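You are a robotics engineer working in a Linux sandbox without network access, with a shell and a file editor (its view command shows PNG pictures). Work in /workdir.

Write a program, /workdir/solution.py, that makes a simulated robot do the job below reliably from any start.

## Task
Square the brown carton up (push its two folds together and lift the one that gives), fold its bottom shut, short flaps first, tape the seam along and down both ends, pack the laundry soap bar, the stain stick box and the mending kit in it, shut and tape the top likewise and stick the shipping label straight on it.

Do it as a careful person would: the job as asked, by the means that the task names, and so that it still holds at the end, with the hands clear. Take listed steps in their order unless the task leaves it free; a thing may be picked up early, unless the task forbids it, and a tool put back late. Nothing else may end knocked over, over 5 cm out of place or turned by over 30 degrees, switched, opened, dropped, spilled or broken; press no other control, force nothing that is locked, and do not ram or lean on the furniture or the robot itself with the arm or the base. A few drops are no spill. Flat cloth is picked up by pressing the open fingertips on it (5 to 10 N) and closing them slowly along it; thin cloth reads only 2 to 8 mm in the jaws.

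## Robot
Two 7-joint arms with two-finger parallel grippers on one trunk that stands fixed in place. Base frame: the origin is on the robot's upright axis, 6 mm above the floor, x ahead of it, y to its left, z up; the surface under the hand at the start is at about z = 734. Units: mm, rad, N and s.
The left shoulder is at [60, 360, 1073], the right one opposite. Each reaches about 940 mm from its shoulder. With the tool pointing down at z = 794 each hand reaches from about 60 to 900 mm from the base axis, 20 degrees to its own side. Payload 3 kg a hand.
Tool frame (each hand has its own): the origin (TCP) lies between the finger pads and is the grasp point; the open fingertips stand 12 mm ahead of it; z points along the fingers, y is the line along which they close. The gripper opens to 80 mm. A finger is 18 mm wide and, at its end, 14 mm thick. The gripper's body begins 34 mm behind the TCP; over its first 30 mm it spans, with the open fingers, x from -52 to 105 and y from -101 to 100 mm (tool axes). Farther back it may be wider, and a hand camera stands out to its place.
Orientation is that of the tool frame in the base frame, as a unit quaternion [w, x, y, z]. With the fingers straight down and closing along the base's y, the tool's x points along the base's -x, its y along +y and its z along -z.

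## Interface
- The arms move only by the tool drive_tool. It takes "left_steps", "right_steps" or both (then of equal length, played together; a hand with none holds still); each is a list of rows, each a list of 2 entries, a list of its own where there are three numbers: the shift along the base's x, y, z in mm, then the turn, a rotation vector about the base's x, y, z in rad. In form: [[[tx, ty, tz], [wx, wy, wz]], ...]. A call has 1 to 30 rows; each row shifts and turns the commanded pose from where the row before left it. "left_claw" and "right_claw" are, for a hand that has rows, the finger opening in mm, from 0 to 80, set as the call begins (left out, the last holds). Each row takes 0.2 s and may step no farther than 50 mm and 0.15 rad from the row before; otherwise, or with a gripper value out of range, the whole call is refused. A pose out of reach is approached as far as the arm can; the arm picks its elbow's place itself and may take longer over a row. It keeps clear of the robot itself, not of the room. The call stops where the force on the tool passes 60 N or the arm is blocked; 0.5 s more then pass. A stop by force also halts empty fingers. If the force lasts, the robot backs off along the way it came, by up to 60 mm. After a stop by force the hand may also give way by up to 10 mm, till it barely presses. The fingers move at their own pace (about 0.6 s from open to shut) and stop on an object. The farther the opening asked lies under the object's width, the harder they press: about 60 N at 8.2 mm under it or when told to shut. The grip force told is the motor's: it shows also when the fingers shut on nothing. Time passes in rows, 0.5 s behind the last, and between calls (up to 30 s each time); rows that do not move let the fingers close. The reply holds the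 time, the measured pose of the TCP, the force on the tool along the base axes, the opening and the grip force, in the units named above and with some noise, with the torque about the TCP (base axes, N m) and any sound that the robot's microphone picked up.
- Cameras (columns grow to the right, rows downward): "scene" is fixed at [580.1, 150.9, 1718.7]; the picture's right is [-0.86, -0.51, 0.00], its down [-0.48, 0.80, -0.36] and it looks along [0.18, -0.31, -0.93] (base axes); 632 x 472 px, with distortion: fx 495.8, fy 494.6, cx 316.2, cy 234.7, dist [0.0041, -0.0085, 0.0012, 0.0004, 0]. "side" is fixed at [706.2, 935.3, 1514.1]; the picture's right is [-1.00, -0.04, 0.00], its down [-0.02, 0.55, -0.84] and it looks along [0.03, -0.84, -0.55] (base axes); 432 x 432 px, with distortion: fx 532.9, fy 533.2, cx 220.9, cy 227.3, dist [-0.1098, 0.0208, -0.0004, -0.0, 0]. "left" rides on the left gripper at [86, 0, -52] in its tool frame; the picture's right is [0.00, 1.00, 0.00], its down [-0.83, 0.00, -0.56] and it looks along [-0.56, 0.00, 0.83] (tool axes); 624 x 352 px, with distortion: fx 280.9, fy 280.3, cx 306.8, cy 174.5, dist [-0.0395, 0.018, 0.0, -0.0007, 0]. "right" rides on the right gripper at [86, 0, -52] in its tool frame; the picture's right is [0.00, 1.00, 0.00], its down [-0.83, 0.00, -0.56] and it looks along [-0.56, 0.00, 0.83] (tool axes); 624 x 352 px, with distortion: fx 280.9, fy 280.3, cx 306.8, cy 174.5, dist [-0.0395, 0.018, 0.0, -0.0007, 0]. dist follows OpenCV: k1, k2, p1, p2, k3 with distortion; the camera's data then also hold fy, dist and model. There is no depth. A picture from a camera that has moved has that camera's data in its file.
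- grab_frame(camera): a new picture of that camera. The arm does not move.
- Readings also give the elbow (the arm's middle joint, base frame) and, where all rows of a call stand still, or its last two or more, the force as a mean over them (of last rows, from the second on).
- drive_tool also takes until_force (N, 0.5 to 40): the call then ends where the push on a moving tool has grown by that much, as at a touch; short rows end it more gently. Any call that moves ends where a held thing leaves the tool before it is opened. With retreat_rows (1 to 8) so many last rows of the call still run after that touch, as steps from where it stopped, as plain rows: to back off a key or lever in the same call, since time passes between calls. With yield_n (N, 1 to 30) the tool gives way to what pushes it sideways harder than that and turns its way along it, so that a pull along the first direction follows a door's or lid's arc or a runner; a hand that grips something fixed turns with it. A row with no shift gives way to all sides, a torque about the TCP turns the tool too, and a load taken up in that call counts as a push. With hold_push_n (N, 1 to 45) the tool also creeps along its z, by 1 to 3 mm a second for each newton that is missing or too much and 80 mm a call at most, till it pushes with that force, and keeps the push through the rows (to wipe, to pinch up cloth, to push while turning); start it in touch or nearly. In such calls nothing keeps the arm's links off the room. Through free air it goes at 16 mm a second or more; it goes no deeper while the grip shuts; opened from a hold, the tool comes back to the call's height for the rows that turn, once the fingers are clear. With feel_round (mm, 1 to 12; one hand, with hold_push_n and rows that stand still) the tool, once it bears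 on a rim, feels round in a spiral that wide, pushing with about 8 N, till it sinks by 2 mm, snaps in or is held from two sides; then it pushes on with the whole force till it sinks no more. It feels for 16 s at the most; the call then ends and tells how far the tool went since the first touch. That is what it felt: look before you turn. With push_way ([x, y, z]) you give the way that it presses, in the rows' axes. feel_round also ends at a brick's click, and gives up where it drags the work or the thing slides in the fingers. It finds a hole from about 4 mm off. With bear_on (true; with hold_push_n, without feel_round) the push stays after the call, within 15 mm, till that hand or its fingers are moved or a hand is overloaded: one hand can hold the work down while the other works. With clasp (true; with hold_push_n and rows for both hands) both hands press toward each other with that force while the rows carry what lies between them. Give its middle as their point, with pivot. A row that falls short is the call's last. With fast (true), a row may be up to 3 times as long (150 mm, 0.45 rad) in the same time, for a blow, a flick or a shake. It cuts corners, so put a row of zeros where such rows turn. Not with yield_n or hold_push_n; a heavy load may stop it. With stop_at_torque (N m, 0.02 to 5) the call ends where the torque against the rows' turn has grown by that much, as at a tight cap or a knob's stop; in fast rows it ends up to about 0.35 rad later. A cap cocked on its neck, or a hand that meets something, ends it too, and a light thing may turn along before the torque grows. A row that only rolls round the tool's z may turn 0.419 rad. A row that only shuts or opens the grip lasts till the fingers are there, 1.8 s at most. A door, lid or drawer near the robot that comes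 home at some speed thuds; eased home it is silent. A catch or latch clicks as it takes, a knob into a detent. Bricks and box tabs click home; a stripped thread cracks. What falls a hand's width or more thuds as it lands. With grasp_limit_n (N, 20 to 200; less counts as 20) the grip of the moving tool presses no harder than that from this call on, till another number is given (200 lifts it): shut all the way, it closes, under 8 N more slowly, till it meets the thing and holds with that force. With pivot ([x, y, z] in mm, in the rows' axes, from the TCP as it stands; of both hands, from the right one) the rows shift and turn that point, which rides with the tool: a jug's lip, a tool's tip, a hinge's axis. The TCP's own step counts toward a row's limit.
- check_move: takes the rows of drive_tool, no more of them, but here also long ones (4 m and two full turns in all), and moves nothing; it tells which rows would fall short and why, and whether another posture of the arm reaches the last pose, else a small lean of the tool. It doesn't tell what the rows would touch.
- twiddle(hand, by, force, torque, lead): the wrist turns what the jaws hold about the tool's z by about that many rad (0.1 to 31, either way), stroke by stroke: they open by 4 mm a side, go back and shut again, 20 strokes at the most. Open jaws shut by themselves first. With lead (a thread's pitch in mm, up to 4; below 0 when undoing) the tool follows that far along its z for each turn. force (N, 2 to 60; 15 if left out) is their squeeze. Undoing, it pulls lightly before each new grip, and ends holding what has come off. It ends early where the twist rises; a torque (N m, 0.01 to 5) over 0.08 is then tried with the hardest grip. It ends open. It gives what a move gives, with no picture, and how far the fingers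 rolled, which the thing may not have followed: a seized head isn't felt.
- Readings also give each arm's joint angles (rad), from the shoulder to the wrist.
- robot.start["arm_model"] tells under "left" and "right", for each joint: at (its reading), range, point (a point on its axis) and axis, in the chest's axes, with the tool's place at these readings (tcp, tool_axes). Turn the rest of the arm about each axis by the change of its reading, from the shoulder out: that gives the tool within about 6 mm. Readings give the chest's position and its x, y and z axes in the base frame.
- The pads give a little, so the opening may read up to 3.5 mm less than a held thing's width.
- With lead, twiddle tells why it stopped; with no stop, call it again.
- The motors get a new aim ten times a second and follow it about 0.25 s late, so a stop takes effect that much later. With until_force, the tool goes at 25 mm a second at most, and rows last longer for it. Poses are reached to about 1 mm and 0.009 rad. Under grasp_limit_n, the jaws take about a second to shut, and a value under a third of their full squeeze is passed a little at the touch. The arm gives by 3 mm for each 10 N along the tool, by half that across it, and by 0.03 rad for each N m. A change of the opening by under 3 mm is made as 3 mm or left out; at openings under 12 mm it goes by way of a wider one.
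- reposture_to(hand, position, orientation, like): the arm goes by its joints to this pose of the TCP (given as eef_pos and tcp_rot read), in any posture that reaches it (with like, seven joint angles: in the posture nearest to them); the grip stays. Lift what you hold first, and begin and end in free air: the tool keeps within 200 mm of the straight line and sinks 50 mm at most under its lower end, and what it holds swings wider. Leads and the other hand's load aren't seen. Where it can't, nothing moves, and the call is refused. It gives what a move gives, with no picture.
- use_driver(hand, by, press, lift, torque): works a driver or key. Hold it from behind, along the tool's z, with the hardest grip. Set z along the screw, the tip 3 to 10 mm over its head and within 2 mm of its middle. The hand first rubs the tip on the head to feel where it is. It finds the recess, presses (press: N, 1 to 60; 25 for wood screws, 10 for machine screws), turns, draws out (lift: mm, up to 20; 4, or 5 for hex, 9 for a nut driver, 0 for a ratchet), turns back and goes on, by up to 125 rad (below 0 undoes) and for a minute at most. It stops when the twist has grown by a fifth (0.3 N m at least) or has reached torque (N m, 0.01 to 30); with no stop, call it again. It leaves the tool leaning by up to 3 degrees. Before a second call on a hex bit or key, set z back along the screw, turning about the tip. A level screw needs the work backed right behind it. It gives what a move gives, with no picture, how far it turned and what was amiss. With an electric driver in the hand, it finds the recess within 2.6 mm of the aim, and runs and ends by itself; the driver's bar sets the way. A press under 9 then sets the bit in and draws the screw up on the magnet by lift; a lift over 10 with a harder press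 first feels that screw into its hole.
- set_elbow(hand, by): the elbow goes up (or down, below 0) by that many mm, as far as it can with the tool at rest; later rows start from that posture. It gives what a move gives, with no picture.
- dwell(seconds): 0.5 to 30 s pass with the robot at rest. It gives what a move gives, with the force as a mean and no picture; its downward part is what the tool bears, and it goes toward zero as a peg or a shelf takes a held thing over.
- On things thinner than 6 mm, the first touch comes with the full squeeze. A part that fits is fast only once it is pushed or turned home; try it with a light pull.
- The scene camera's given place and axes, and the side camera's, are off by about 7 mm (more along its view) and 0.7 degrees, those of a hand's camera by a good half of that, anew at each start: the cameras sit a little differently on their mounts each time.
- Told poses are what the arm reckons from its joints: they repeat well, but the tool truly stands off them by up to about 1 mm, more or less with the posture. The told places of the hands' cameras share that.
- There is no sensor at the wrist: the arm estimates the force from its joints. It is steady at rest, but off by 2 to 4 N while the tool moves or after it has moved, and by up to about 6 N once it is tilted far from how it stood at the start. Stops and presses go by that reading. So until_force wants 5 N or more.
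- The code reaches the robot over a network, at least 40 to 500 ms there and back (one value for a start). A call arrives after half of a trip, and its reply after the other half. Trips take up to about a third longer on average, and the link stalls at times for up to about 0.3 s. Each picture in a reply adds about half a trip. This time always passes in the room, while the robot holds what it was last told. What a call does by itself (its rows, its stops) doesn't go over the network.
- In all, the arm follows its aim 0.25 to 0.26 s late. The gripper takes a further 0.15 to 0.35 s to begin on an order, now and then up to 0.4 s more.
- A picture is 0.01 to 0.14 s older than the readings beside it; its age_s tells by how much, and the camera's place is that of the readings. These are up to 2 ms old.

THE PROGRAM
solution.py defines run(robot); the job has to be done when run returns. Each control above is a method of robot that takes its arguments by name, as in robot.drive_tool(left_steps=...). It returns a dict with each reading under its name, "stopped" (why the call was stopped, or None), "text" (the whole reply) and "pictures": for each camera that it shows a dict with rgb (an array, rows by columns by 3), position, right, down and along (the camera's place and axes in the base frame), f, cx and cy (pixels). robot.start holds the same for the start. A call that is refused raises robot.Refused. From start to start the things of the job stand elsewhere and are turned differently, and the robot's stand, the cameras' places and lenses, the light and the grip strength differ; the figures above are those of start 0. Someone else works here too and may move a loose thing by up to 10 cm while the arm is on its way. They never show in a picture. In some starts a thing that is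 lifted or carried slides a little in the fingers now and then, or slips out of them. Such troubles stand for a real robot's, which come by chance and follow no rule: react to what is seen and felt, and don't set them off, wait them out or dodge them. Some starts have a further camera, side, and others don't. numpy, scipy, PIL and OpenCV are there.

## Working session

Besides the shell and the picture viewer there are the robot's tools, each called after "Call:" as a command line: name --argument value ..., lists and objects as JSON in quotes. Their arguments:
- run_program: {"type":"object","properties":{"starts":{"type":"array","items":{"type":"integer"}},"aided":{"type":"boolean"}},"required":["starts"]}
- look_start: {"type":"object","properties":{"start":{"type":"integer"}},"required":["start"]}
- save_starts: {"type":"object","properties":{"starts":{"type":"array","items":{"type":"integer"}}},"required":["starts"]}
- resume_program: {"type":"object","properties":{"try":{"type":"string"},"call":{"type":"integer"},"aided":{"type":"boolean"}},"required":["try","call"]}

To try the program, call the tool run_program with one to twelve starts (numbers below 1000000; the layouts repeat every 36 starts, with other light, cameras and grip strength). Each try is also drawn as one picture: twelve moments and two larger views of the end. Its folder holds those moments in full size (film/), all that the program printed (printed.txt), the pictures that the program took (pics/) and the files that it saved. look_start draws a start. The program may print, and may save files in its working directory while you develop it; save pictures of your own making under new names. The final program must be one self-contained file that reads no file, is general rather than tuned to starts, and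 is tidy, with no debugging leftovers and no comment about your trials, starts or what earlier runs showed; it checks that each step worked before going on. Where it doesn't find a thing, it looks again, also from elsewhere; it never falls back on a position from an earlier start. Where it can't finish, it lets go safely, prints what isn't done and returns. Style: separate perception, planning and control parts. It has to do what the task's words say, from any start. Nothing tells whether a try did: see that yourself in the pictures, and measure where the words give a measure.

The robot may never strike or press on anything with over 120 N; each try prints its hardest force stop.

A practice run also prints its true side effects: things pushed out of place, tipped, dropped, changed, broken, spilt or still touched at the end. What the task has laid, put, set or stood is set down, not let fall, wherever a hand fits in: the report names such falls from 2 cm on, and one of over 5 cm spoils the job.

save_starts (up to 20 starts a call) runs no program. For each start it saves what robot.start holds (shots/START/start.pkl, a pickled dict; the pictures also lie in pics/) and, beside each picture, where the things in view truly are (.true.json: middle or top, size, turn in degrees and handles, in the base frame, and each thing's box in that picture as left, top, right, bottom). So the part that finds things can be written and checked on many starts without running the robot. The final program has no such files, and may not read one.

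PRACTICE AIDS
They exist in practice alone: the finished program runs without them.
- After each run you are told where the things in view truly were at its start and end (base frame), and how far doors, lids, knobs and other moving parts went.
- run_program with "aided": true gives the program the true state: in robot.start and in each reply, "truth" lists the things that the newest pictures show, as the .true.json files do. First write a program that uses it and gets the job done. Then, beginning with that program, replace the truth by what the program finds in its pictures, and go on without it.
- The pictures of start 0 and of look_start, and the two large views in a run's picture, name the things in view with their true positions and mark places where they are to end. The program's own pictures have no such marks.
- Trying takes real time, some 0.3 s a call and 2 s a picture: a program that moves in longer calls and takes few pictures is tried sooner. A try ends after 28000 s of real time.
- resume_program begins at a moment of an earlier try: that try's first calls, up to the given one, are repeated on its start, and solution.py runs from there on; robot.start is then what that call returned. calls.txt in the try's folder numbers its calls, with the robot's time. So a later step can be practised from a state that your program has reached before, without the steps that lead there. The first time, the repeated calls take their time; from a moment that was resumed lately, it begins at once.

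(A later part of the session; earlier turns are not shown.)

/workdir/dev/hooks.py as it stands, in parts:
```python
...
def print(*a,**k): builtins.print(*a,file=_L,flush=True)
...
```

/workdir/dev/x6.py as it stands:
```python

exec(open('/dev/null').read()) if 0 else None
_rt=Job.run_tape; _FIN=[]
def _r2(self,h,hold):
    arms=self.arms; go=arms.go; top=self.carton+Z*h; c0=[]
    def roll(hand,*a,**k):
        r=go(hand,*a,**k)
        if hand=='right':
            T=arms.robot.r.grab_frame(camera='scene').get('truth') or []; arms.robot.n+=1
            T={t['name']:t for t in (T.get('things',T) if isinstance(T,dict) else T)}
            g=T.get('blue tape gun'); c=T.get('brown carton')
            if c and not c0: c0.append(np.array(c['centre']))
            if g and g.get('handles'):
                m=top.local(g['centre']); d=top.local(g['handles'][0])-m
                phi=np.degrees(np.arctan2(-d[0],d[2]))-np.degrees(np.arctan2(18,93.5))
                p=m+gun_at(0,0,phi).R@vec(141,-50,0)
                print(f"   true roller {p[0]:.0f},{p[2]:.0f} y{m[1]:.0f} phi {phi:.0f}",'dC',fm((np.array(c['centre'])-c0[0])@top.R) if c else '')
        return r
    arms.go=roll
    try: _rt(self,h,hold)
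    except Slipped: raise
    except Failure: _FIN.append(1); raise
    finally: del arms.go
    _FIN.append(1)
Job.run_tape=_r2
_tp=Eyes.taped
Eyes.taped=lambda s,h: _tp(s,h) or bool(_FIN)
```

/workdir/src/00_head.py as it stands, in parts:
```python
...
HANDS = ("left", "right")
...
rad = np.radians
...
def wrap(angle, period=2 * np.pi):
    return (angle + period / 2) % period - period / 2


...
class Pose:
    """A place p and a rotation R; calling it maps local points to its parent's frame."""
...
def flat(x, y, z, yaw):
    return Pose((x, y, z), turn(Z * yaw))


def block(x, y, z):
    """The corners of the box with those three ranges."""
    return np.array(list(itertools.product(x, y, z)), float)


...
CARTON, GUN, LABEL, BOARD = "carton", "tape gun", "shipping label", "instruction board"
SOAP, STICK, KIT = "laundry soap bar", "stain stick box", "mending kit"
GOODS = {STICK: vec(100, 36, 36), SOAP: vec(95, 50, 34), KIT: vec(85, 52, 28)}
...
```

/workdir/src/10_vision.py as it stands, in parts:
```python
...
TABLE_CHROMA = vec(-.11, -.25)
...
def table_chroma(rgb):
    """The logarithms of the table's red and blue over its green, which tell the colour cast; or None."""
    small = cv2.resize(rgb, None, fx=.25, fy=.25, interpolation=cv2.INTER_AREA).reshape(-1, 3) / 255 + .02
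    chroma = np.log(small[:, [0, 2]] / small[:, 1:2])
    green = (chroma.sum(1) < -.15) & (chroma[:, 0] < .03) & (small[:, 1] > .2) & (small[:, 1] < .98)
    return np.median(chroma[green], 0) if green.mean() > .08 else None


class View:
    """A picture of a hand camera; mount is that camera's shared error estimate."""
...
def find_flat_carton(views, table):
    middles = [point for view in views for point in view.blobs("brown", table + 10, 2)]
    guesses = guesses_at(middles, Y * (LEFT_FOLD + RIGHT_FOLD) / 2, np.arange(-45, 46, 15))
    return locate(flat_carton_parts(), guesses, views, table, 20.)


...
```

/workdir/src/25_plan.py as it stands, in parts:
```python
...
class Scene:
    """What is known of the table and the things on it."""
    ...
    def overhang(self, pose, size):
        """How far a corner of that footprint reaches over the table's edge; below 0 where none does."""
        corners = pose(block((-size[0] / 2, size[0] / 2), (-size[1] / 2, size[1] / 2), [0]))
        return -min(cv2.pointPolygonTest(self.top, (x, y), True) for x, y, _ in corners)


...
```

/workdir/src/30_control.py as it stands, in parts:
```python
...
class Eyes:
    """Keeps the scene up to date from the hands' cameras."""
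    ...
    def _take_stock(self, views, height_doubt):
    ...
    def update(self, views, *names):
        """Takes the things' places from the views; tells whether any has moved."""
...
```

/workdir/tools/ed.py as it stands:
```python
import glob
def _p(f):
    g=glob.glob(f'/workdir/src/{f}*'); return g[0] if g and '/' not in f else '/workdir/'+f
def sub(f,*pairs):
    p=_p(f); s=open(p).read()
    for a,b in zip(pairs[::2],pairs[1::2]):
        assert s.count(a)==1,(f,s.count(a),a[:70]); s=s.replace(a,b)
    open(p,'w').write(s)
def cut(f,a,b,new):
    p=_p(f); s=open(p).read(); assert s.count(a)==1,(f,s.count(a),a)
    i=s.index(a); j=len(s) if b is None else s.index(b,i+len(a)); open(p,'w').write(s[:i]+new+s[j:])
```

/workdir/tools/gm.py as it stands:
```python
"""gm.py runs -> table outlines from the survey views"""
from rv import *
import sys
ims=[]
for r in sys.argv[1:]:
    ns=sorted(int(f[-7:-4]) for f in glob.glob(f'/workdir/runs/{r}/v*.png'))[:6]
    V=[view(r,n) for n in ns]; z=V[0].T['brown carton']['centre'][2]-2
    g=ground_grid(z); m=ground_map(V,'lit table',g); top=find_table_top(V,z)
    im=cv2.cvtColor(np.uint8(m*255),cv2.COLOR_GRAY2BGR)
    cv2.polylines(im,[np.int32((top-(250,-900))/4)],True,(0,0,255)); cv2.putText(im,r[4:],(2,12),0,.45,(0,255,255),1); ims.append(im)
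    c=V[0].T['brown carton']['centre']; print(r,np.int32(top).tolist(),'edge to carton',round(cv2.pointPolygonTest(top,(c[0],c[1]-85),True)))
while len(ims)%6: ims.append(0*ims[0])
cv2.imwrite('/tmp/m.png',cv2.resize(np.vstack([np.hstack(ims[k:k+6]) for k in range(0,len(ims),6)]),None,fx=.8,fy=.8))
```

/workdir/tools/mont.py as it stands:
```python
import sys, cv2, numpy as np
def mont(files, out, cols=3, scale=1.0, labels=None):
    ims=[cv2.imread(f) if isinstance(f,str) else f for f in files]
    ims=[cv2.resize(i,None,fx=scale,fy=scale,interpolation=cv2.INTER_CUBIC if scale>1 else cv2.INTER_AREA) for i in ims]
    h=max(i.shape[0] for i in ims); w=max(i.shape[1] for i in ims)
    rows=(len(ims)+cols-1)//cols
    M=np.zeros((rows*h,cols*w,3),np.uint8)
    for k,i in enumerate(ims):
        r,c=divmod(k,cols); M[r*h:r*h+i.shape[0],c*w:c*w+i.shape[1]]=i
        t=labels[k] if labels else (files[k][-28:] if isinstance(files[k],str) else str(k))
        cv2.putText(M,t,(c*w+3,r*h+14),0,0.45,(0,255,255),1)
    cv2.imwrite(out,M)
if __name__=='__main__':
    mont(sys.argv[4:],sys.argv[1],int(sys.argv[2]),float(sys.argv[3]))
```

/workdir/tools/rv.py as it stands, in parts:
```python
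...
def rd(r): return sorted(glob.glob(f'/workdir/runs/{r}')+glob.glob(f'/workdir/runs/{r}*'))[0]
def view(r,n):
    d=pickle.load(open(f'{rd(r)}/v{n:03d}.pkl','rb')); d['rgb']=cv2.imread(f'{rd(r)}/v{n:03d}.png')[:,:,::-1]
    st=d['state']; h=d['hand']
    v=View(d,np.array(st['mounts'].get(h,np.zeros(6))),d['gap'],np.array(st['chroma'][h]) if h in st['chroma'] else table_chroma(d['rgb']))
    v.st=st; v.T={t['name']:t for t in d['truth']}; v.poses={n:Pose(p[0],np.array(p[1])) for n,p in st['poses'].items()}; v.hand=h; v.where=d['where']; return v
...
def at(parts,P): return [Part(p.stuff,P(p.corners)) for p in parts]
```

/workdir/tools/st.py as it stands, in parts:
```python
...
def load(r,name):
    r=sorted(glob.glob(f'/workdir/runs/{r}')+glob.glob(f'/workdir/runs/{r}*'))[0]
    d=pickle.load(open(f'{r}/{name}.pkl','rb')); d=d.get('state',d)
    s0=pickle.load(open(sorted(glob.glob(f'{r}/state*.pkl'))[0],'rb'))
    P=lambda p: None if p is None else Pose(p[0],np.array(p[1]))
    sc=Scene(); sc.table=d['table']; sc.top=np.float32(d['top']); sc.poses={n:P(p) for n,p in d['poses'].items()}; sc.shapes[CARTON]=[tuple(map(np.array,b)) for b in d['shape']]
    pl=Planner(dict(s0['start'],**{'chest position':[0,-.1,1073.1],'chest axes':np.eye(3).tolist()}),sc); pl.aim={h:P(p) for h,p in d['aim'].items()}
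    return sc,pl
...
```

View /tmp/m.png

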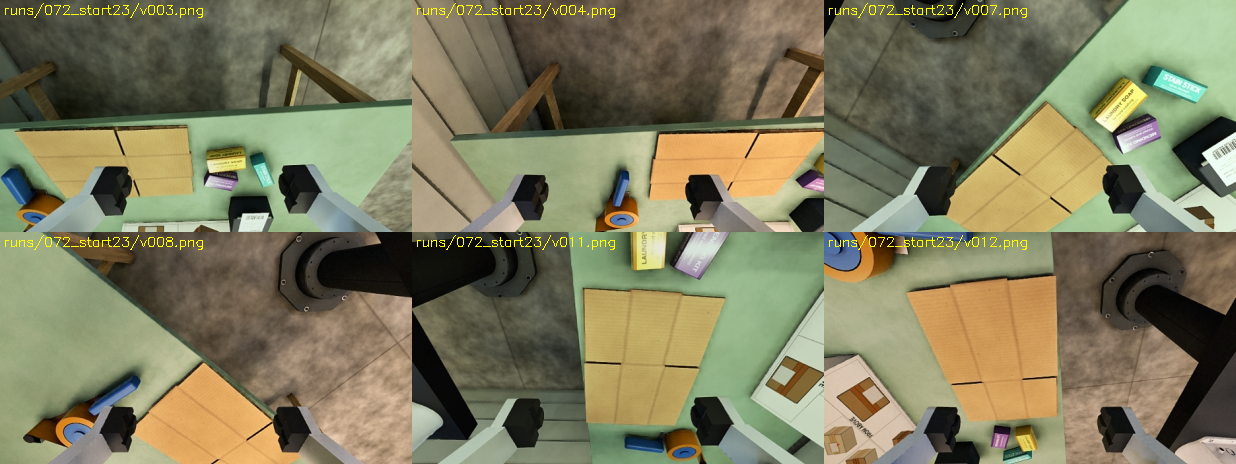

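```bash
cd /workdir; cat tools/rv.py; sed -n 34,57p src/10_vision.py; sed -i "s/z=V\[0\].T\['brown carton'\]\['centre'\]\[2\]-2/c=[v.T['brown carton']['centre'] for v in V if 'brown carton' in v.T][0]; z=c[2]-2/; s/c=V\[0\].T\['brown carton'\]\['centre'\]; //" tools/gm.py; ./py tools/gm.py 072_start{23,1,3,14,15,16,17,18,19,20,21,25}; ./py - <<'E'
from rv import *
for r in ('072_start23','072_start1','072_start20'):
  for n in (3,7,11,4,8,12):
    im=cv2.imread(f'runs/{r}/v{n:03d}.png')
    if im is not None: print(r,n,table_chroma(im[:,:,::-1]))
E
```

```text
"""load views of a run"""
import sys,pickle,glob; sys.path[:0]=['/workdir/tools']
from mont import mont
for f in ('00_head','10_vision','20_poses'): exec(open(f'/workdir/src/{f}.py').read())
np.set_printoptions(precision=1,suppress=True,linewidth=170)
def rd(r): return sorted(glob.glob(f'/workdir/runs/{r}')+glob.glob(f'/workdir/runs/{r}*'))[0]
def view(r,n):
    d=pickle.load(open(f'{rd(r)}/v{n:03d}.pkl','rb')); d['rgb']=cv2.imread(f'{rd(r)}/v{n:03d}.png')[:,:,::-1]
    st=d['state']; h=d['hand']
    v=View(d,np.array(st['mounts'].get(h,np.zeros(6))),d['gap'],np.array(st['chroma'][h]) if h in st['chroma'] else table_chroma(d['rgb']))
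    v.st=st; v.T={t['name']:t for t in d['truth']}; v.poses={n:Pose(p[0],np.array(p[1])) for n,p in st['poses'].items()}; v.hand=h; v.where=d['where']; return v
def img(v): return np.uint8(np.clip(v.raw*255,0,255))[:,:,::-1].copy()
def draw(v,models,im=None):
    if im is None: im=img(v)
    for parts in models:
        w,s,n,st=silhouette(parts,v)
        for p in s: cv2.circle(im,tuple(np.int32(p*8)),6,(0,0,255),-1,cv2.LINE_AA,3)
    return im
def at(parts,P): return [Part(p.stuff,P(p.corners)) for p in parts]
class View:
    """A picture of a hand camera; mount is that camera's shared error estimate."""

    def __init__(self, picture, mount, gap, chroma):
        self.raw = picture["rgb"].astype(np.float32) / 255
        self.told = Pose(picture["position"], np.c_[picture["right"], picture["down"], picture["along"]])
        self.focal = vec(picture["f"], picture.get("fy", picture["f"]))
        self.centre = vec(picture["cx"], picture["cy"])
        self.dist = vec(*picture.get("dist", [0] * 5))
        self.mount = mount
        red, blue = np.exp(TABLE_CHROMA - chroma)
        self.rgb = cv2.GaussianBlur(self.raw * np.float32([red, 1, blue]), (0, 0), .8)
        self.seen = self._beside_fingers(gap)
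        self.colours = self._classify()
        self._evidence = {}

    def _beside_fingers(self, gap):
        seen = np.ones(self.raw.shape[:2], np.uint8)
        for side in (1, -1):
            finger = np.r_[block((-15, 15), (-7, 21), [18]), block((-16, 16), (-6, 36), [-40])] + Y * gap / 2
            outline = self._to_pixels(CAMERA.local(finger * (1, side, 1)))
            cv2.fillConvexPoly(seen, cv2.convexHull(outline.astype(np.int32)), 0)
        return seen > 0

072_start23 [[188, 604], [458, -881], [1389, -712], [1119, 773]] edge to carton 397
072_start1 [[323, 594], [467, -885], [1206, -813], [1062, 666]] edge to carton 193
072_start3 [[515, 488], [644, -914], [1276, -856], [1146, 546]] edge to carton 150
072_start14 [[431, 455], [438, -901], [1187, -897], [1179, 459]] edge to carton 307
072_start15 [[426, -885], [1141, -960], [1280, 372], [565, 446]] edge to carton 146
072_start16 [[487, 542], [614, -916], [1302, -856], [1175, 602]] edge to carton 160
072_start17 [[441, -897], [1195, -909], [1215, 459], [462, 471]] edge to carton 264
072_start18 [[478, -900], [1214, -900], [1214, 496], [478, 496]] edge to carton 199
072_start19 [[415, -883], [1123, -954], [1271, 521], [562, 592]] edge to carton 204
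072_start20 [[339, -885], [1106, -933], [1195, 471], [428, 520]] edge to carton 266
072_start21 [[315, -875], [1063, -946], [1193, 415], [444, 486]] edge to carton 258
072_start25 [[378, 642], [511, -836], [1251, -770], [1119, 709]] edge to carton 186
072_start23 3 [-0.  -0.2]
072_start23 7 [-0.1 -0.2]
072_start23 11 [-0.1 -0.2]
072_start23 4 [-0.1 -0.3]
072_start23 8 [-0.1 -0.3]
072_start23 12 [-0.  -0.2]
072_start1 3 [-0.2 -0.3]
072_start1 7 [-0.2 -0.3]
072_start1 11 [-0.2 -0.4]
072_start1 4 [-0.2 -0.4]
072_start1 8 [-0.2 -0.4]
072_start1 12 [-0.2 -0.4]
072_start20 3 [-0.1 -0.4]
072_start20 7 [-0.1 -0.4]
072_start20 11 [-0.1 -0.4]
072_start20 4 [-0.2 -0.3]
072_start20 8 [-0.2 -0.3]
072_start20 12 [-0.1 -0.3]
```

View /tmp/m.png

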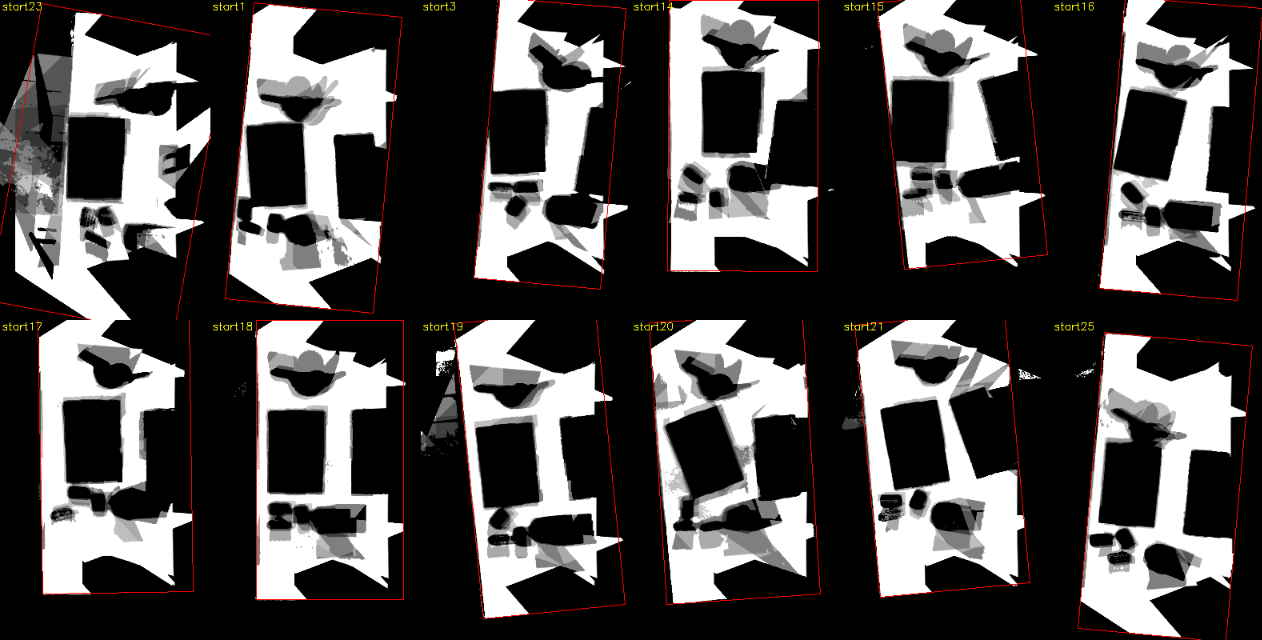

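```bash
cd /workdir; ./py - <<'E'
from rv import *
np.set_printoptions(precision=2,floatmode='fixed',sign=' ')
seen=set()
for r in sorted(glob.glob('/workdir/runs/0[67]*'))[::-1]:
    r=r.split('/')[-1]; s=r.split('start')[1]
    fs=sorted(glob.glob(f'/workdir/runs/{r}/v*.png')); ns=[int(f[-7:-4]) for f in fs][:6]
    if s in seen or len(ns)<6 or ns[0]>5: continue
    seen.add(s); V=[view(r,n) for n in ns]; T={}; [T.update(v.T) for v in V]
    c=T['brown carton']; C=flat(*c['centre'],rad(c['yaw']+90)); L=T['shipping label']; L=flat(*L['centre'],rad(L['yaw']+90)); S=T[SOAP]; S=flat(*S['centre'],rad(S['yaw']))
    def ch(v,P,top=False):
        x=v.at(v.raw,P); x=x[v.at(v.seen,P)>.99]+.02
        if len(x)<3: return np.full(3,np.nan)
        if top: x=x[x[:,1]>=np.percentile(x[:,1],60)]
        return np.r_[np.median(np.log(x[:,[0,2]]/x[:,1:2]),0),np.median(x[:,1])]
    vs=V[0::2]
    m=lambda P,top=False: np.nanmedian([ch(v,P,top) for v in vs],0)
    t=m(C(block((160,180,200),range(-200,100,20),[-2])))
    est=np.mean([table_chroma(np.uint8(v.raw*255)) for v in vs],0)
    d=lambda a: a[:2]-est
    print(s.rjust(2),'est',est,'tab',d(t),'card',d(m(C(block(range(-100,101,20),range(-250,101,20),[10])))),'lab',d(m(L(block(range(-50,51,5),range(-30,31,5),[0])),1)),'soap',d(m(S(block(range(-40,41,5),range(-20,21,5),[17])),1)),'floor',d(m(block(range(300,400,10),range(-200,200,20),[740]))))
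E
```

```text
 3 est [-0.18 -0.28] tab [-0.02 -0.00] card [ 0.46 -0.15] lab [ 0.17  0.27] soap [ 0.18  0.16] floor [ 0.24  0.09]
25 est [-0.22 -0.28] tab [-0.01 -0.01] card [ 0.45 -0.25] lab [ 0.21  0.22] soap [ 0.29 -0.49] floor [ 0.22  0.17]
23 est [-0.06 -0.22] tab [-0.12 -0.05] card [ 0.20 -0.28] lab [ 0.01  0.18] soap [ 0.06 -0.25] floor [ 0.05  0.03]
21 est [-0.07 -0.28] tab [-0.00 -0.02] card [ 0.35 -0.21] lab [ 0.10  0.24] soap [ 0.15 -0.31] floor [ 0.13  0.16]
20 est [-0.13 -0.37] tab [-0.02 -0.01] card [ 0.43 -0.05] lab [ 0.16  0.29] soap [ 0.21  0.11] floor [ 0.14  0.32]
19 est [-0.25 -0.12] tab [-0.00 -0.01] card [ 0.35 -0.29] lab [ 0.22  0.12] soap [ 0.20 -0.03] floor [ 0.13  0.17]
18 est [-0.18 -0.25] tab [-0.01 -0.01] card [ 0.41 -0.22] lab [ 0.18  0.25] soap [ 0.22 -0.13] floor [ 0.16  0.23]
17 est [-0.23 -0.26] tab [-0.02 -0.05] card [ 0.44 -0.20] lab [ 0.23  0.21] soap [ 0.26 -0.54] floor [ 0.21  0.16]
16 est [-0.19 -0.08] tab [-0.02 -0.00] card [ 0.46 -0.20] lab [ 0.19  0.09] soap [ 0.19 -0.15] floor [ 0.23  0.12]
15 est [-0.09 -0.21] tab [ 0.00  0.00] card [ 0.35 -0.14] lab [ 0.09  0.21] soap [ 0.18 -0.23] floor [ 0.15  0.25]
14 est [-0.21 -0.28] tab [-0.01 -0.04] card [ 0.44 -0.22] lab [ 0.18  0.28] soap [ 0.23 -0.18] floor [ 0.17  0.25]
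 1 est [-0.16 -0.35] tab [-0.01  0.00] card [ 0.38 -0.16] lab [ 0.15  0.31] soap [ 0.18 -0.26] floor [ 0.16  0.24]
 7 est [-0.12 -0.27] tab [-0.01 -0.02] card [ 0.30 -0.28] lab [ 0.11  0.17] soap [ 0.17 -0.50] floor [ 0.12  0.12]
13 est [-0.13 -0.19] tab [-0.00 -0.01] card [ 0.39 -0.20] lab [ 0.17  0.19] soap [ 0.23 -0.08] floor [ 0.16  0.14]
12 est [-0.08 -0.22] tab [-0.01  0.00] card [ 0.37 -0.16] lab [ 0.14  0.21] soap [ 0.19  0.01] floor [ 0.11  0.19]
10 est [-0.13 -0.34] tab [-0.01 -0.04] card [ 0.36 -0.18] lab [ 0.13  0.34] soap [ 0.14  0.19] floor [ 0.15  0.28]
 0 est [-0.13 -0.18] tab [-0.01 -0.02] card [ 0.39 -0.14] lab [ 0.14  0.16] soap [ 0.14  0.05] floor [ 0.18  0.11]
 9 est [-0.04 -0.28] tab [ 0.00 -0.02] card [ 0.31 -0.18] lab [ 0.04  0.28] soap [ 0.10 -0.29] floor [ 0.14  0.11]
 8 est [-0.07 -0.27] tab [-0.00  0.00] card [ 0.39 -0.26] lab [ 0.15  0.21] soap [ 0.21 -0.15] floor [ 0.18  0.09]
 4 est [-0.22 -0.11] tab [-0.01  0.01] card [ 0.35 -0.24] lab [ 0.22  0.11] soap [ 0.22 -0.34] floor [ 0.19  0.12]
11 est [-0.12 -0.21] tab [-0.01 -0.01] card [ 0.36 -0.29] lab [ 0.12  0.21] soap [ 0.12 -0.07] floor [ 0.17  0.18]
 6 est [-0.11 -0.13] tab [-0.00 -0.00] card [ 0.35 -0.22] lab [ 0.14  0.14] soap [ 0.16  0.05] floor [ 0.16  0.09]
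 5 est [-0.13 -0.33] tab [-0.11 -0.14] card [ 0.36 -0.29] lab [ 0.11  0.30] soap [ 0.15 -0.04] floor [ 0.12  0.13]
```

```bash
cd /workdir; ./py - <<'E'
from ed import *
sub('10_vision','''    small = cv2.resize(rgb, None, fx=.25, fy=.25, interpolation=cv2.INTER_AREA).reshape(-1, 3) / 255 + .02
    chroma = np.log(small[:, [0, 2]] / small[:, 1:2])
    green = (chroma.sum(1) < -.15) & (chroma[:, 0] < .03) & (small[:, 1] > .2) & (small[:, 1] < .98)
    return np.median(chroma[green], 0) if green.mean() > .08 else None
''','''    small = cv2.resize(rgb, None, fx=.125, fy=.125, interpolation=cv2.INTER_AREA).reshape(-1, 3) / 255 + .02
    lit = small[(small[:, 1] > .2) & (small[:, 1] < .98)]
    chroma = np.log(lit[:, [0, 2]] / lit[:, 1:2])
    table = chroma[np.argsort(chroma @ (2, 1))[:len(small) // 5]]
    for _ in range(3):
        if len(table) < .08 * len(small) or np.median(table, 0) @ (2, 1) > -.15:
            return None
        table = chroma[np.linalg.norm(chroma - np.median(table, 0), axis=1) < .09]
    return np.median(table, 0)
''')
E
cat > tools/ch.py <<'E'
from rv import *
np.set_printoptions(precision=2,floatmode='fixed',sign=' ')
import warnings; warnings.simplefilter('ignore')
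seen=set()
for r in sorted(glob.glob('/workdir/runs/0[67]*'))[::-1]:
    r=r.split('/')[-1]; s=r.split('start')[1]
    fs=sorted(glob.glob(f'/workdir/runs/{r}/v*.png')); ns=[int(f[-7:-4]) for f in fs][:6]
    if s in seen or len(ns)<6 or ns[0]>5: continue
    seen.add(s); V=[view(r,n) for n in ns]; T={}; [T.update(v.T) for v in V]
    c=T['brown carton']; C=flat(*c['centre'],rad(c['yaw']+90)); o=[]
    for vs in (V[::2],V[1::2]):
        P=C(block((160,180,200),range(-200,100,20),[-2]))
        x=np.vstack([v.at(v.raw,P)[v.at(v.seen,P)>.99] for v in vs])+.02; t=np.median(np.log(x[:,[0,2]]/x[:,1:2]),0)
        e=[table_chroma(np.uint8(v.raw*255)) for v in vs]
        o+=['None' if k is None else f'{100*(k-t)[0]:.0f},{100*(k-t)[1]:.0f}' for k in e]+['|']
    print(s,*o)
E
./py tools/ch.py
```

```text
3 2,0 2,-0 0,-2 | -4,-1 -4,-1 -2,-0 |
25 1,0 1,-0 -1,1 | -5,2 -6,3 -2,1 |
23 2,2 1,1 -2,-1 | -5,-4 -6,-3 -1,-1 |
21 1,3 0,2 -0,1 | -5,1 -4,1 -3,2 |
20 3,1 3,0 0,1 | -8,7 -5,2 -2,1 |
19 1,2 1,2 -1,-0 | -7,-3 -5,-2 -2,-1 |
18 2,2 1,1 -1,0 | -5,-4 -5,-4 -1,-1 |
17 2,4 1,2 -1,5 | -4,-0 -5,1 -0,-1 |
16 3,2 2,1 -0,0 | -5,-1 -6,-1 -2,-2 |
15 1,1 1,0 -0,-1 | -6,-1 -5,-1 -2,0 |
14 2,3 2,2 -1,4 | -4,1 -5,2 -2,1 |
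1 1,1 1,-1 0,-2 | -9,-4 -8,-4 -3,-2 |
7 1,1 1,0 -0,-0 | -4,-2 -4,-2 -1,-1 |
13 1,2 1,2 -1,0 | -5,-2 -4,-2 -2,-1 |
12 1,1 1,-0 -0,-1 | -6,-3 -5,-3 -2,-1 |
10 1,5 2,3 -0,3 | -4,-1 -4,-1 -1,-2 |
0 1,2 1,1 -0,1 | -5,2 -5,3 -1,2 |
9 1,3 0,2 -1,0 | -3,-3 -3,-3 -1,-1 |
8 1,-1 0,-2 -1,0 | -4,2 -4,1 -2,0 |
4 2,-0 1,-1 -1,-2 | -6,-2 -6,-2 -2,-2 |
11 1,1 1,1 -1,-1 | -5,-3 -5,-3 -2,-1 |
6 1,1 1,0 -1,-1 | -5,-2 -4,-2 -1,-0 |
5 1,3 1,2 -0,0 | -6,-6 -5,-5 -0,-1 |
```

```bash
cd /workdir; cat tools/st.py; nproc; cat > tools/sv.py <<'E'
"""sv.py [globs] -> survey perception redone offline vs truth"""
from rv import *
for f in ('25_plan','30_control'): exec(open(f'/workdir/src/{f}.py').read())
import sys,multiprocessing as mp
cv2.setNumThreads(1)
def one(r):
    ns=[int(f[-7:-4]) for f in sorted(glob.glob(f'/workdir/runs/{r}/v*.png'))][:6]
    e=Eyes.__new__(Eyes); e.scene=sc=Scene(); e.mounts={h:np.zeros(6) for h in HANDS}; ch={h:[] for h in HANDS}; V=[]; T={}
    for n in ns:
        d=pickle.load(open(f'{rd(r)}/v{n:03d}.pkl','rb')); d['rgb']=cv2.imread(f'{rd(r)}/v{n:03d}.png')[:,:,::-1]; h=d['hand']
        c=table_chroma(d['rgb']); ch[h]+=[] if c is None else [c]; T.update({t['name']:t for t in d['truth']})
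        V.append(View(d,e.mounts[h],d['gap'],np.mean(ch[h] or [TABLE_CHROMA],0)))
    sc.table=T[SOAP]['centre'][2]-17
    c=[p for p in (find_flat_carton([v],740) for v in V[:2]) if p]
    if not c: return r+' no carton in first views'
    sc.poses[CARTON]=c[-1]; e._take_stock(V,1)
    def err(n,t,off=0,per=np.pi):
        P=sc.poses.get(n); t=T.get(t)
        if P is None: return n[:4]+' NONE'
        if t is None: return f'{n[:4]} ({P.p[0]:.0f},{P.p[1]:.0f},{np.degrees(P.yaw):.0f})'
        return f"{n[:4]} {P.p[0]-t['centre'][0]:.0f},{P.p[1]-t['centre'][1]:.0f},{np.degrees(wrap(P.yaw-rad(t['yaw']+off),per)):.0f}"
    return ' '.join([r,err(CARTON,'brown carton',90),*[err(n,n) for n in GOODS],err(GUN,'blue tape gun'),err(LABEL,LABEL,90),err(BOARD,''),f"edge {700+sc.overhang(Pose((700,-100,0)),(0,0)):.0f}"])
R={}
for g in sys.argv[1:]:
    for r in sorted(glob.glob(f'/workdir/runs/{g}*')):
        fs=sorted(glob.glob(r+'/v*.png'))
        if len(fs)>5 and int(fs[0][-7:-4])<6: R[r.split('start')[1]]=r.split('/')[-1]
with mp.Pool(4) as p: print(*p.map(one,list(R.values())),sep='\n')
E
time ./py tools/sv.py 06 07
```

```text
"""planner on a saved state: sc,P=load('052_start0', 'state1' or 'v123')"""
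import sys,pickle,glob,os; sys.path[:0]=['/workdir/tools']
for f in ('00_head','10_vision','20_poses','25_plan'): exec(open(f'/workdir/src/{f}.py').read())
np.set_printoptions(precision=2,suppress=True,linewidth=170)
WHY=int(os.environ.get('WHY',0)); exec(open('/workdir/dev/why.py').read())
def load(r,name):
    r=sorted(glob.glob(f'/workdir/runs/{r}')+glob.glob(f'/workdir/runs/{r}*'))[0]
    d=pickle.load(open(f'{r}/{name}.pkl','rb')); d=d.get('state',d)
    s0=pickle.load(open(sorted(glob.glob(f'{r}/state*.pkl'))[0],'rb'))
    P=lambda p: None if p is None else Pose(p[0],np.array(p[1]))
    sc=Scene(); sc.table=d['table']; sc.top=np.float32(d['top']); sc.poses={n:P(p) for n,p in d['poses'].items()}; sc.shapes[CARTON]=[tuple(map(np.array,b)) for b in d['shape']]
    pl=Planner(dict(s0['start'],**{'chest position':[0,-.1,1073.1],'chest axes':np.eye(3).tolist()}),sc); pl.aim={h:P(p) for h,p in d['aim'].items()}
    return sc,pl
ps=lambda p:f'{p.p[0]:.0f},{p.p[1]:.0f},{np.degrees(p.yaw):.0f}'
2
069_start0 cart -1,-1,0 stai NONE laun -1,0,1 mend -2,1,0 tape -1,1,0 ship 9,-1,1 inst (1014,-264,-15) edge 535
072_start3 cart -1,0,0 stai -2,0,0 laun -2,0,-0 mend -1,-1,1 tape (895,-539,39) ship 8,3,-2 inst (1066,-156,9) edge 572
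063_start4 cart 1,-1,0 stai NONE laun 0,-0,-0 mend 0,1,1 tape -1,-2,-1 ship -0,1,-0 inst (924,-216,-6) edge 448
060_start5 cart -2,1,0 stai -2,-2,1 laun NONE mend -4,0,-0 tape -1,2,0 ship -3,1,0 inst (969,-172,4) edge 483
060_start6 cart 0,1,0 stai -0,0,0 laun 1,1,0 mend 0,1,-0 tape -0,-0,-0 ship 10,0,0 inst (1009,-180,-4) edge 528
069_start7 cart -1,1,-0 stai -2,-0,-3 laun -1,-0,0 mend -1,1,-0 tape -2,1,0 ship -0,0,0 inst (850,-392,7) edge 398
063_start8 cart -1,-0,1 stai -2,-1,1 laun -2,0,1 mend -2,-1,-1 tape -2,-1,-0 ship 0,-0,1 inst (920,-80,-3) edge 410
063_start9 cart -1,-0,-0 stai -0,1,-0 laun 0,2,-0 mend 0,3,-1 tape -4,-2,-1 ship 1,1,0 inst (1025,-304,2) edge 517
069_start10 cart 1,1,0 stai 2,-1,-0 laun 1,-2,-1 mend 2,-1,-0 tape -2,0,-0 ship 2,-2,-0 inst (985,-216,2) edge 464
063_start11 cart -0,-0,-0 stai 1,0,0 laun 0,0,-0 mend -1,0,-0 tape -3,-1,-0 ship -1,0,-0 inst (896,-104,4) edge 412
069_start12 cart -0,0,0 stai -1,1,1 laun 1,1,0 mend -1,1,0 tape -1,1,1 ship 0,2,1 inst (972,-212,-7) edge 456
069_start13 cart -0,0,0 stai 0,0,1 laun -0,1,0 mend -1,-0,1 tape -3,0,0 ship -1,-0,0 inst (950,-292,-5) edge 480
072_start14 cart -1,-1,1 stai -1,-0,-1 laun -0,-0,0 mend -1,-0,-0 tape -1,-1,1 ship -1,0,0 inst (960,-240,6) edge 442
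072_start15 cart -0,-1,-0 stai -1,1,1 laun 0,0,0 mend -1,0,-1 tape -3,-2,-0 ship 9,-2,-0 inst (979,-308,-16) edge 517
072_start1 cart 1,0,-0 stai 2,1,-1 laun 2,1,0 mend 2,0,-1 tape -2,2,0 ship 2,-1,-1 inst (887,-20,-5) edge 396
072_start16 cart -0,-0,0 stai NONE laun 2,-1,-0 mend 1,-1,-0 tape -3,-2,-1 ship 4,-2,-1 inst (1046,-156,5) edge 549
072_start17 cart -0,-1,-0 stai -2,1,0 laun -1,0,-0 mend -1,2,-1 tape -2,-0,0 ship 8,3,-1 inst (979,-260,0) edge 457
072_start18 cart -1,0,0 stai -1,-0,1 laun 0,0,0 mend -1,0,0 tape -4,0,0 ship -2,0,0 inst (963,-240,1) edge 482
072_start19 cart -1,0,0 stai -1,0,1 laun 0,2,0 mend -1,1,1 tape -2,0,-0 ship -1,3,-0 inst (968,-216,-6) edge 494
072_start20 cart -0,1,0 stai -0,-1,-0 laun 0,-1,0 mend -0,1,2 tape -2,-0,-0 ship -2,-1,-0 inst (876,-209,-6) edge 399
072_start21 cart -1,1,1 stai -2,1,-1 laun -2,0,1 mend -2,2,-1 tape -2,1,-0 ship -2,1,1 inst (850,-320,-19) edge 391
072_start23 cart 0,1,0 stai 0,1,1 laun 0,1,0 mend -0,2,0 tape (871,-400,-10) ship 11,2,1 inst (1049,20,2) edge 573
072_start25 cart -0,-2,0 stai 1,-4,-2 laun 1,-0,-0 mend 2,-2,1 tape -5,-4,-1 ship 1,-3,-1 inst (929,-32,6) edge 447
real	0m39.639s
user	1m16.646s
sys	0m1.374s
```

```bash
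cd /workdir; ./build
```

```text
(no output)
```

Call:
run_program --starts '[22,24,26,27,28,29,30,31,32,33,34,35]' --aided true

```text
start 22: the program ran to its end; ended at 1691 s after 701 calls; force stops 0; side effects: none; picture: runs/087_start22/film.png
truly, at the start (base frame, mm): brown carton middle [626.0, -76.0, 745.0], turned -76.0 degrees; laundry soap bar middle [471.0, 73.0, 760.0], turned -154.0 degrees; brown carton inside top [583.0, -87.0, 832.0], turned -76.0 degrees; stain stick box middle [473.0, 149.0, 761.0], turned 6.0 degrees; mending kit middle [603.0, 148.0, 757.0], turned -82.0 degrees; shipping label middle [714.0, 144.0, 819.0], turned -81.0 degrees; brown carton back bottom flap middle [577.0, -264.0, 755.0], turned to 0.0 degrees (shut 90.0, open 0.0); brown carton right bottom flap middle [590.0, -297.0, 748.0], turned to -0.0 degrees (shut 90.0, open 0.0); brown carton front bottom flap middle [535.0, -99.0, 745.0], turned to 0.0 degrees (shut 90.0, open 0.0); brown carton back wall middle [668.0, -241.0, 755.0], turned to 178.0 degrees (shut 90.0, open 0.0); brown carton left bottom flap middle [530.0, -64.0, 752.0], turned to 0.0 degrees (shut 90.0, open 0.0); brown carton right wall middle [677.0, -275.0, 748.0], turned to 2.0 degrees (shut 90.0, open 0.0); brown carton left wall middle [617.0, -42.0, 752.0], turned to 2.0 degrees (shut 90.0, open 0.0); label feeder middle [740.0, 148.0, 781.0], turned -81.0 degrees; brown carton back top flap middle [759.0, -217.0, 755.0], turned to 0.0 degrees (shut 90.0, open 0.0); brown carton right top flap middle [764.0, -252.0, 748.0], turned to -0.0 degrees (shut 90.0, open 0.0)
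truly, at the end (base frame, mm): brown carton middle [639.0, -223.0, 796.0], turned -90.0 degrees; laundry soap bar middle [536.0, -249.0, 766.0], turned -179.0 degrees; brown carton inside top [552.0, -223.0, 751.0], turned -90.0 degrees; stain stick box middle [518.0, -202.0, 767.0], turned 1.0 degrees; mending kit middle [539.0, 148.0, 757.0], turned -83.0 degrees; shipping label middle [714.0, 144.0, 819.0], turned -81.0 degrees; label feeder middle [740.0, 148.0, 781.0], turned -81.0 degrees; brown carton right top flap middle [553.0, -348.0, 886.0], turned to 0.2 degrees (shut 90.0, open 0.0); brown carton left top flap middle [552.0, -105.0, 886.0], turned to -0.0 degrees (shut 90.0, open 0.0); brown carton left wall middle [552.0, -105.0, 796.0], turned to 87.8 degrees (shut 90.0, open 0.0); brown carton right wall middle [553.0, -348.0, 796.0], turned to 87.8 degrees (shut 90.0, open 0.0); brown carton back top flap middle [466.0, -230.0, 890.0], turned to 0.5 degrees (shut 90.0, open 0.0)
truly, parts that move: brown carton back bottom flap turns from 90 (shut) to 0 (open) degrees: 0 at the start, 0 to 90.3 on the way, 90.1 at the end; brown carton right bottom flap turns from 90 (shut) to 0 (open) degrees: -0 at the start, -0 to 150.2 on the way, 89.8 at the end; brown carton front bottom flap turns from 90 (shut) to 0 (open) degrees: 0 at the start, -0.3 to 90.3 on the way, 90.1 at the end; brown carton back wall turns from 90 (shut) to 0 (open) degrees: 178 at the start, 45 to 178 on the way, 92.2 at the end; brown carton left bottom flap turns from 90 (shut) to 0 (open) degrees: 0 at the start, 0 to 150 on the way, 89.8 at the end; brown carton right wall turns from 90 (shut) to 0 (open) degrees: 2 at the start, 2 to 135 on the way, 87.8 at the end; brown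 carton left wall turns from 90 (shut) to 0 (open) degrees: 2 at the start, 2 to 135 on the way, 87.8 at the end; brown carton back top flap turns from 90 (shut) to 0 (open) degrees: 0 at the start, -0.1 to 3.7 on the way, 0.5 at the end
FAILED step 7 call 701: Failure not packed: mending kit sim 1690s real 1627s

start 24: the program ran to its end; ended at 1366 s after 608 calls; force stops 0; side effects: none; picture: runs/087_start24/film.png
truly, at the start (base frame, mm): brown carton middle [571.0, -205.0, 744.0], turned -93.0 degrees; laundry soap bar middle [557.0, -5.0, 759.0], turned -17.0 degrees; brown carton inside top [527.0, -202.0, 831.0], turned -93.0 degrees; stain stick box middle [544.0, 100.0, 760.0], turned 17.0 degrees; mending kit middle [665.0, 39.0, 756.0], turned -92.0 degrees; shipping label middle [750.0, 14.0, 817.0], turned -87.0 degrees; brown carton back wall middle [561.0, -374.0, 754.0], turned to 178.0 degrees (shut 90.0, open 0.0); brown carton back bottom flap middle [468.0, -369.0, 754.0], turned to 0.0 degrees (shut 90.0, open 0.0); brown carton front bottom flap middle [478.0, -199.0, 744.0], turned to 0.0 degrees (shut 90.0, open 0.0); brown carton left wall middle [573.0, -170.0, 751.0], turned to 2.0 degrees (shut 90.0, open 0.0); brown carton left bottom flap middle [483.0, -164.0, 751.0], turned to 0.0 degrees (shut 90.0, open 0.0); brown carton right wall middle [559.0, -409.0, 747.0], turned to 2.0 degrees (shut 90.0, open 0.0); brown carton right bottom flap middle [470.0, -404.0, 747.0], turned to -0.0 degrees (shut 90.0, open 0.0); brown carton back top flap middle [655.0, -380.0, 754.0], turned to 0.0 degrees (shut 90.0, open 0.0); brown carton front top flap middle [665.0, -210.0, 744.0], turned to 0.0 degrees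 (shut 90.0, open 0.0); brown carton left top flap middle [663.0, -175.0, 751.0], turned to 0.0 degrees (shut 90.0, open 0.0)
truly, at the end (base frame, mm): brown carton middle [710.0, -72.0, 795.0], turned -10.0 degrees; laundry soap bar middle [673.0, -169.0, 765.0], turned -99.0 degrees; brown carton inside top [695.0, -157.0, 750.0], turned -10.0 degrees; stain stick box middle [717.0, -192.0, 766.0], turned 81.0 degrees; mending kit middle [686.0, -195.0, 797.0], turned 82.0 degrees; shipping label middle [703.0, -112.0, 847.0], turned -100.0 degrees
truly, parts that move: brown carton back wall turns from 90 (shut) to 0 (open) degrees: 178 at the start, 45 to 178 on the way, 92.2 at the end; brown carton back bottom flap turns from 90 (shut) to 0 (open) degrees: 0 at the start, -0.3 to 90.3 on the way, 90 at the end; brown carton front bottom flap turns from 90 (shut) to 0 (open) degrees: 0 at the start, -0.4 to 90.3 on the way, 90 at the end; brown carton left wall turns from 90 (shut) to 0 (open) degrees: 2 at the start, 2 to 135 on the way, 87.8 at the end; brown carton left bottom flap turns from 90 (shut) to 0 (open) degrees: 0 at the start, 0 to 149.7 on the way, 89.7 at the end; brown carton right wall turns from 90 (shut) to 0 (open) degrees: 2 at the start, 2 to 135 on the way, 87.8 at the end; brown carton right bottom flap turns from 90 (shut) to 0 (open) degrees: -0 at the start, -0 to 154.3 on the way, 89.7 at the end; brown carton back top flap turns from 90 (shut) to 0 (open) degrees: 0 at the start, 0 to 90.3 on the way, 90.2 at the end
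ALL DONE sim 1366s real 1643s

start 26: the program ran to its end; ended at 359 s after 106 calls; force stops 0; side effects: none; picture: runs/087_start26/film.png
truly, at the start (base frame, mm): brown carton middle [672.0, -69.0, 745.0], turned -99.0 degrees; laundry soap bar middle [589.0, 137.0, 760.0], turned -122.0 degrees; brown carton inside top [628.0, -63.0, 832.0], turned -99.0 degrees; stain stick box middle [619.0, 234.0, 761.0], turned -3.0 degrees; mending kit middle [777.0, 165.0, 757.0], turned -111.0 degrees; shipping label middle [870.0, 145.0, 818.0], turned -96.0 degrees; brown carton back bottom flap middle [553.0, -223.0, 755.0], turned to 0.0 degrees (shut 90.0, open 0.0); brown carton back wall middle [646.0, -237.0, 755.0], turned to 178.0 degrees (shut 90.0, open 0.0); brown carton back top flap middle [738.0, -252.0, 755.0], turned to 0.0 degrees (shut 90.0, open 0.0); brown carton front bottom flap middle [579.0, -55.0, 745.0], turned to 0.0 degrees (shut 90.0, open 0.0); brown carton left bottom flap middle [588.0, -21.0, 752.0], turned to 0.0 degrees (shut 90.0, open 0.0); brown carton left wall middle [677.0, -35.0, 752.0], turned to 2.0 degrees (shut 90.0, open 0.0); brown carton front top flap middle [764.0, -84.0, 745.0], turned to 0.0 degrees (shut 90.0, open 0.0); brown carton left top flap middle [766.0, -49.0, 752.0], turned to 0.0 degrees (shut 90.0, open 0.0); blue tape gun middle [727.0, -460.0, 772.0], turned 2.0 degrees; label feeder middle [896.0, 143.0, 781.0], turned -96.0 degrees
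truly, at the end (base frame, mm): brown carton middle [575.0, -240.0, 880.0], turned -103.0 degrees; laundry soap bar middle [589.0, 137.0, 760.0], turned -122.0 degrees; brown carton inside top [660.0, -259.0, 924.0], turned -103.0 degrees; stain stick box middle [619.0, 234.0, 761.0], turned -3.0 degrees; mending kit middle [777.0, 165.0, 757.0], turned -111.0 degrees; shipping label middle [870.0, 145.0, 818.0], turned -96.0 degrees; brown carton front bottom flap middle [574.0, -240.0, 974.0], turned to -1.0 degrees (shut 90.0, open 0.0); brown carton right bottom flap middle [642.0, -340.0, 929.0], turned to 86.3 degrees (shut 90.0, open 0.0); brown carton left bottom flap middle [675.0, -186.0, 925.0], turned to 92.0 degrees (shut 90.0, open 0.0); brown carton right wall middle [631.0, -381.0, 880.0], turned to 87.7 degrees (shut 90.0, open 0.0); brown carton back bottom flap middle [743.0, -286.0, 974.0], turned to -1.1 degrees (shut 90.0, open 0.0); brown carton left wall middle [687.0, -144.0, 880.0], turned to 87.7 degrees (shut 90.0, open 0.0); brown carton back wall middle [743.0, -286.0, 880.0], turned to 92.3 degrees (shut 90.0, open 0.0); brown carton right top flap middle [631.0, -381.0, 790.0], turned to 0.0 degrees (shut 90.0, open 0.0); brown carton front top flap middle [575.0, -240.0, 786.0], turned to 0.0 degrees (shut 90.0, open 0.0); brown carton left top flap middle [687.0, -144.0, 790.0], turned to -0.0 degrees (shut 90.0, open 0.0)
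truly, parts that move: brown carton back bottom flap turns from 90 (shut) to 0 (open) degrees: 0 at the start, -1.1 to 0 on the way, -1.1 at the end; brown carton back wall turns from 90 (shut) to 0 (open) degrees: 178 at the start, 45 to 178 on the way, 92.3 at the end; brown carton back top flap turns from 90 (shut) to 0 (open) degrees: 0 at the start, 0 to 0.2 on the way, 0.2 at the end; brown carton front bottom flap turns from 90 (shut) to 0 (open) degrees: 0 at the start, -1 to 0 on the way, -1 at the end; brown carton left bottom flap turns from 90 (shut) to 0 (open) degrees: 0 at the start, 0 to 153.4 on the way, 92 at the end; brown carton left wall turns from 90 (shut) to 0 (open) degrees: 2 at the start, 2 to 135 on the way, 87.7 at the end; brown carton front top flap turns from 90 (shut) to 0 (open) degrees: 0 at the start, 0 to 0 on the way, 0 at the end; brown carton left top flap turns from 90 (shut) to 0 (open) degrees: 0 at the start, 0 to 0 on the way, -0 at the end
FAILED step 3 call 106: Failure the short flaps do not stay folded sim 359s real 393s

start 27: the program ran to its end; ended at 1481 s after 606 calls; force stops 0; side effects: pc label is still touched; picture: runs/087_start27/film.png
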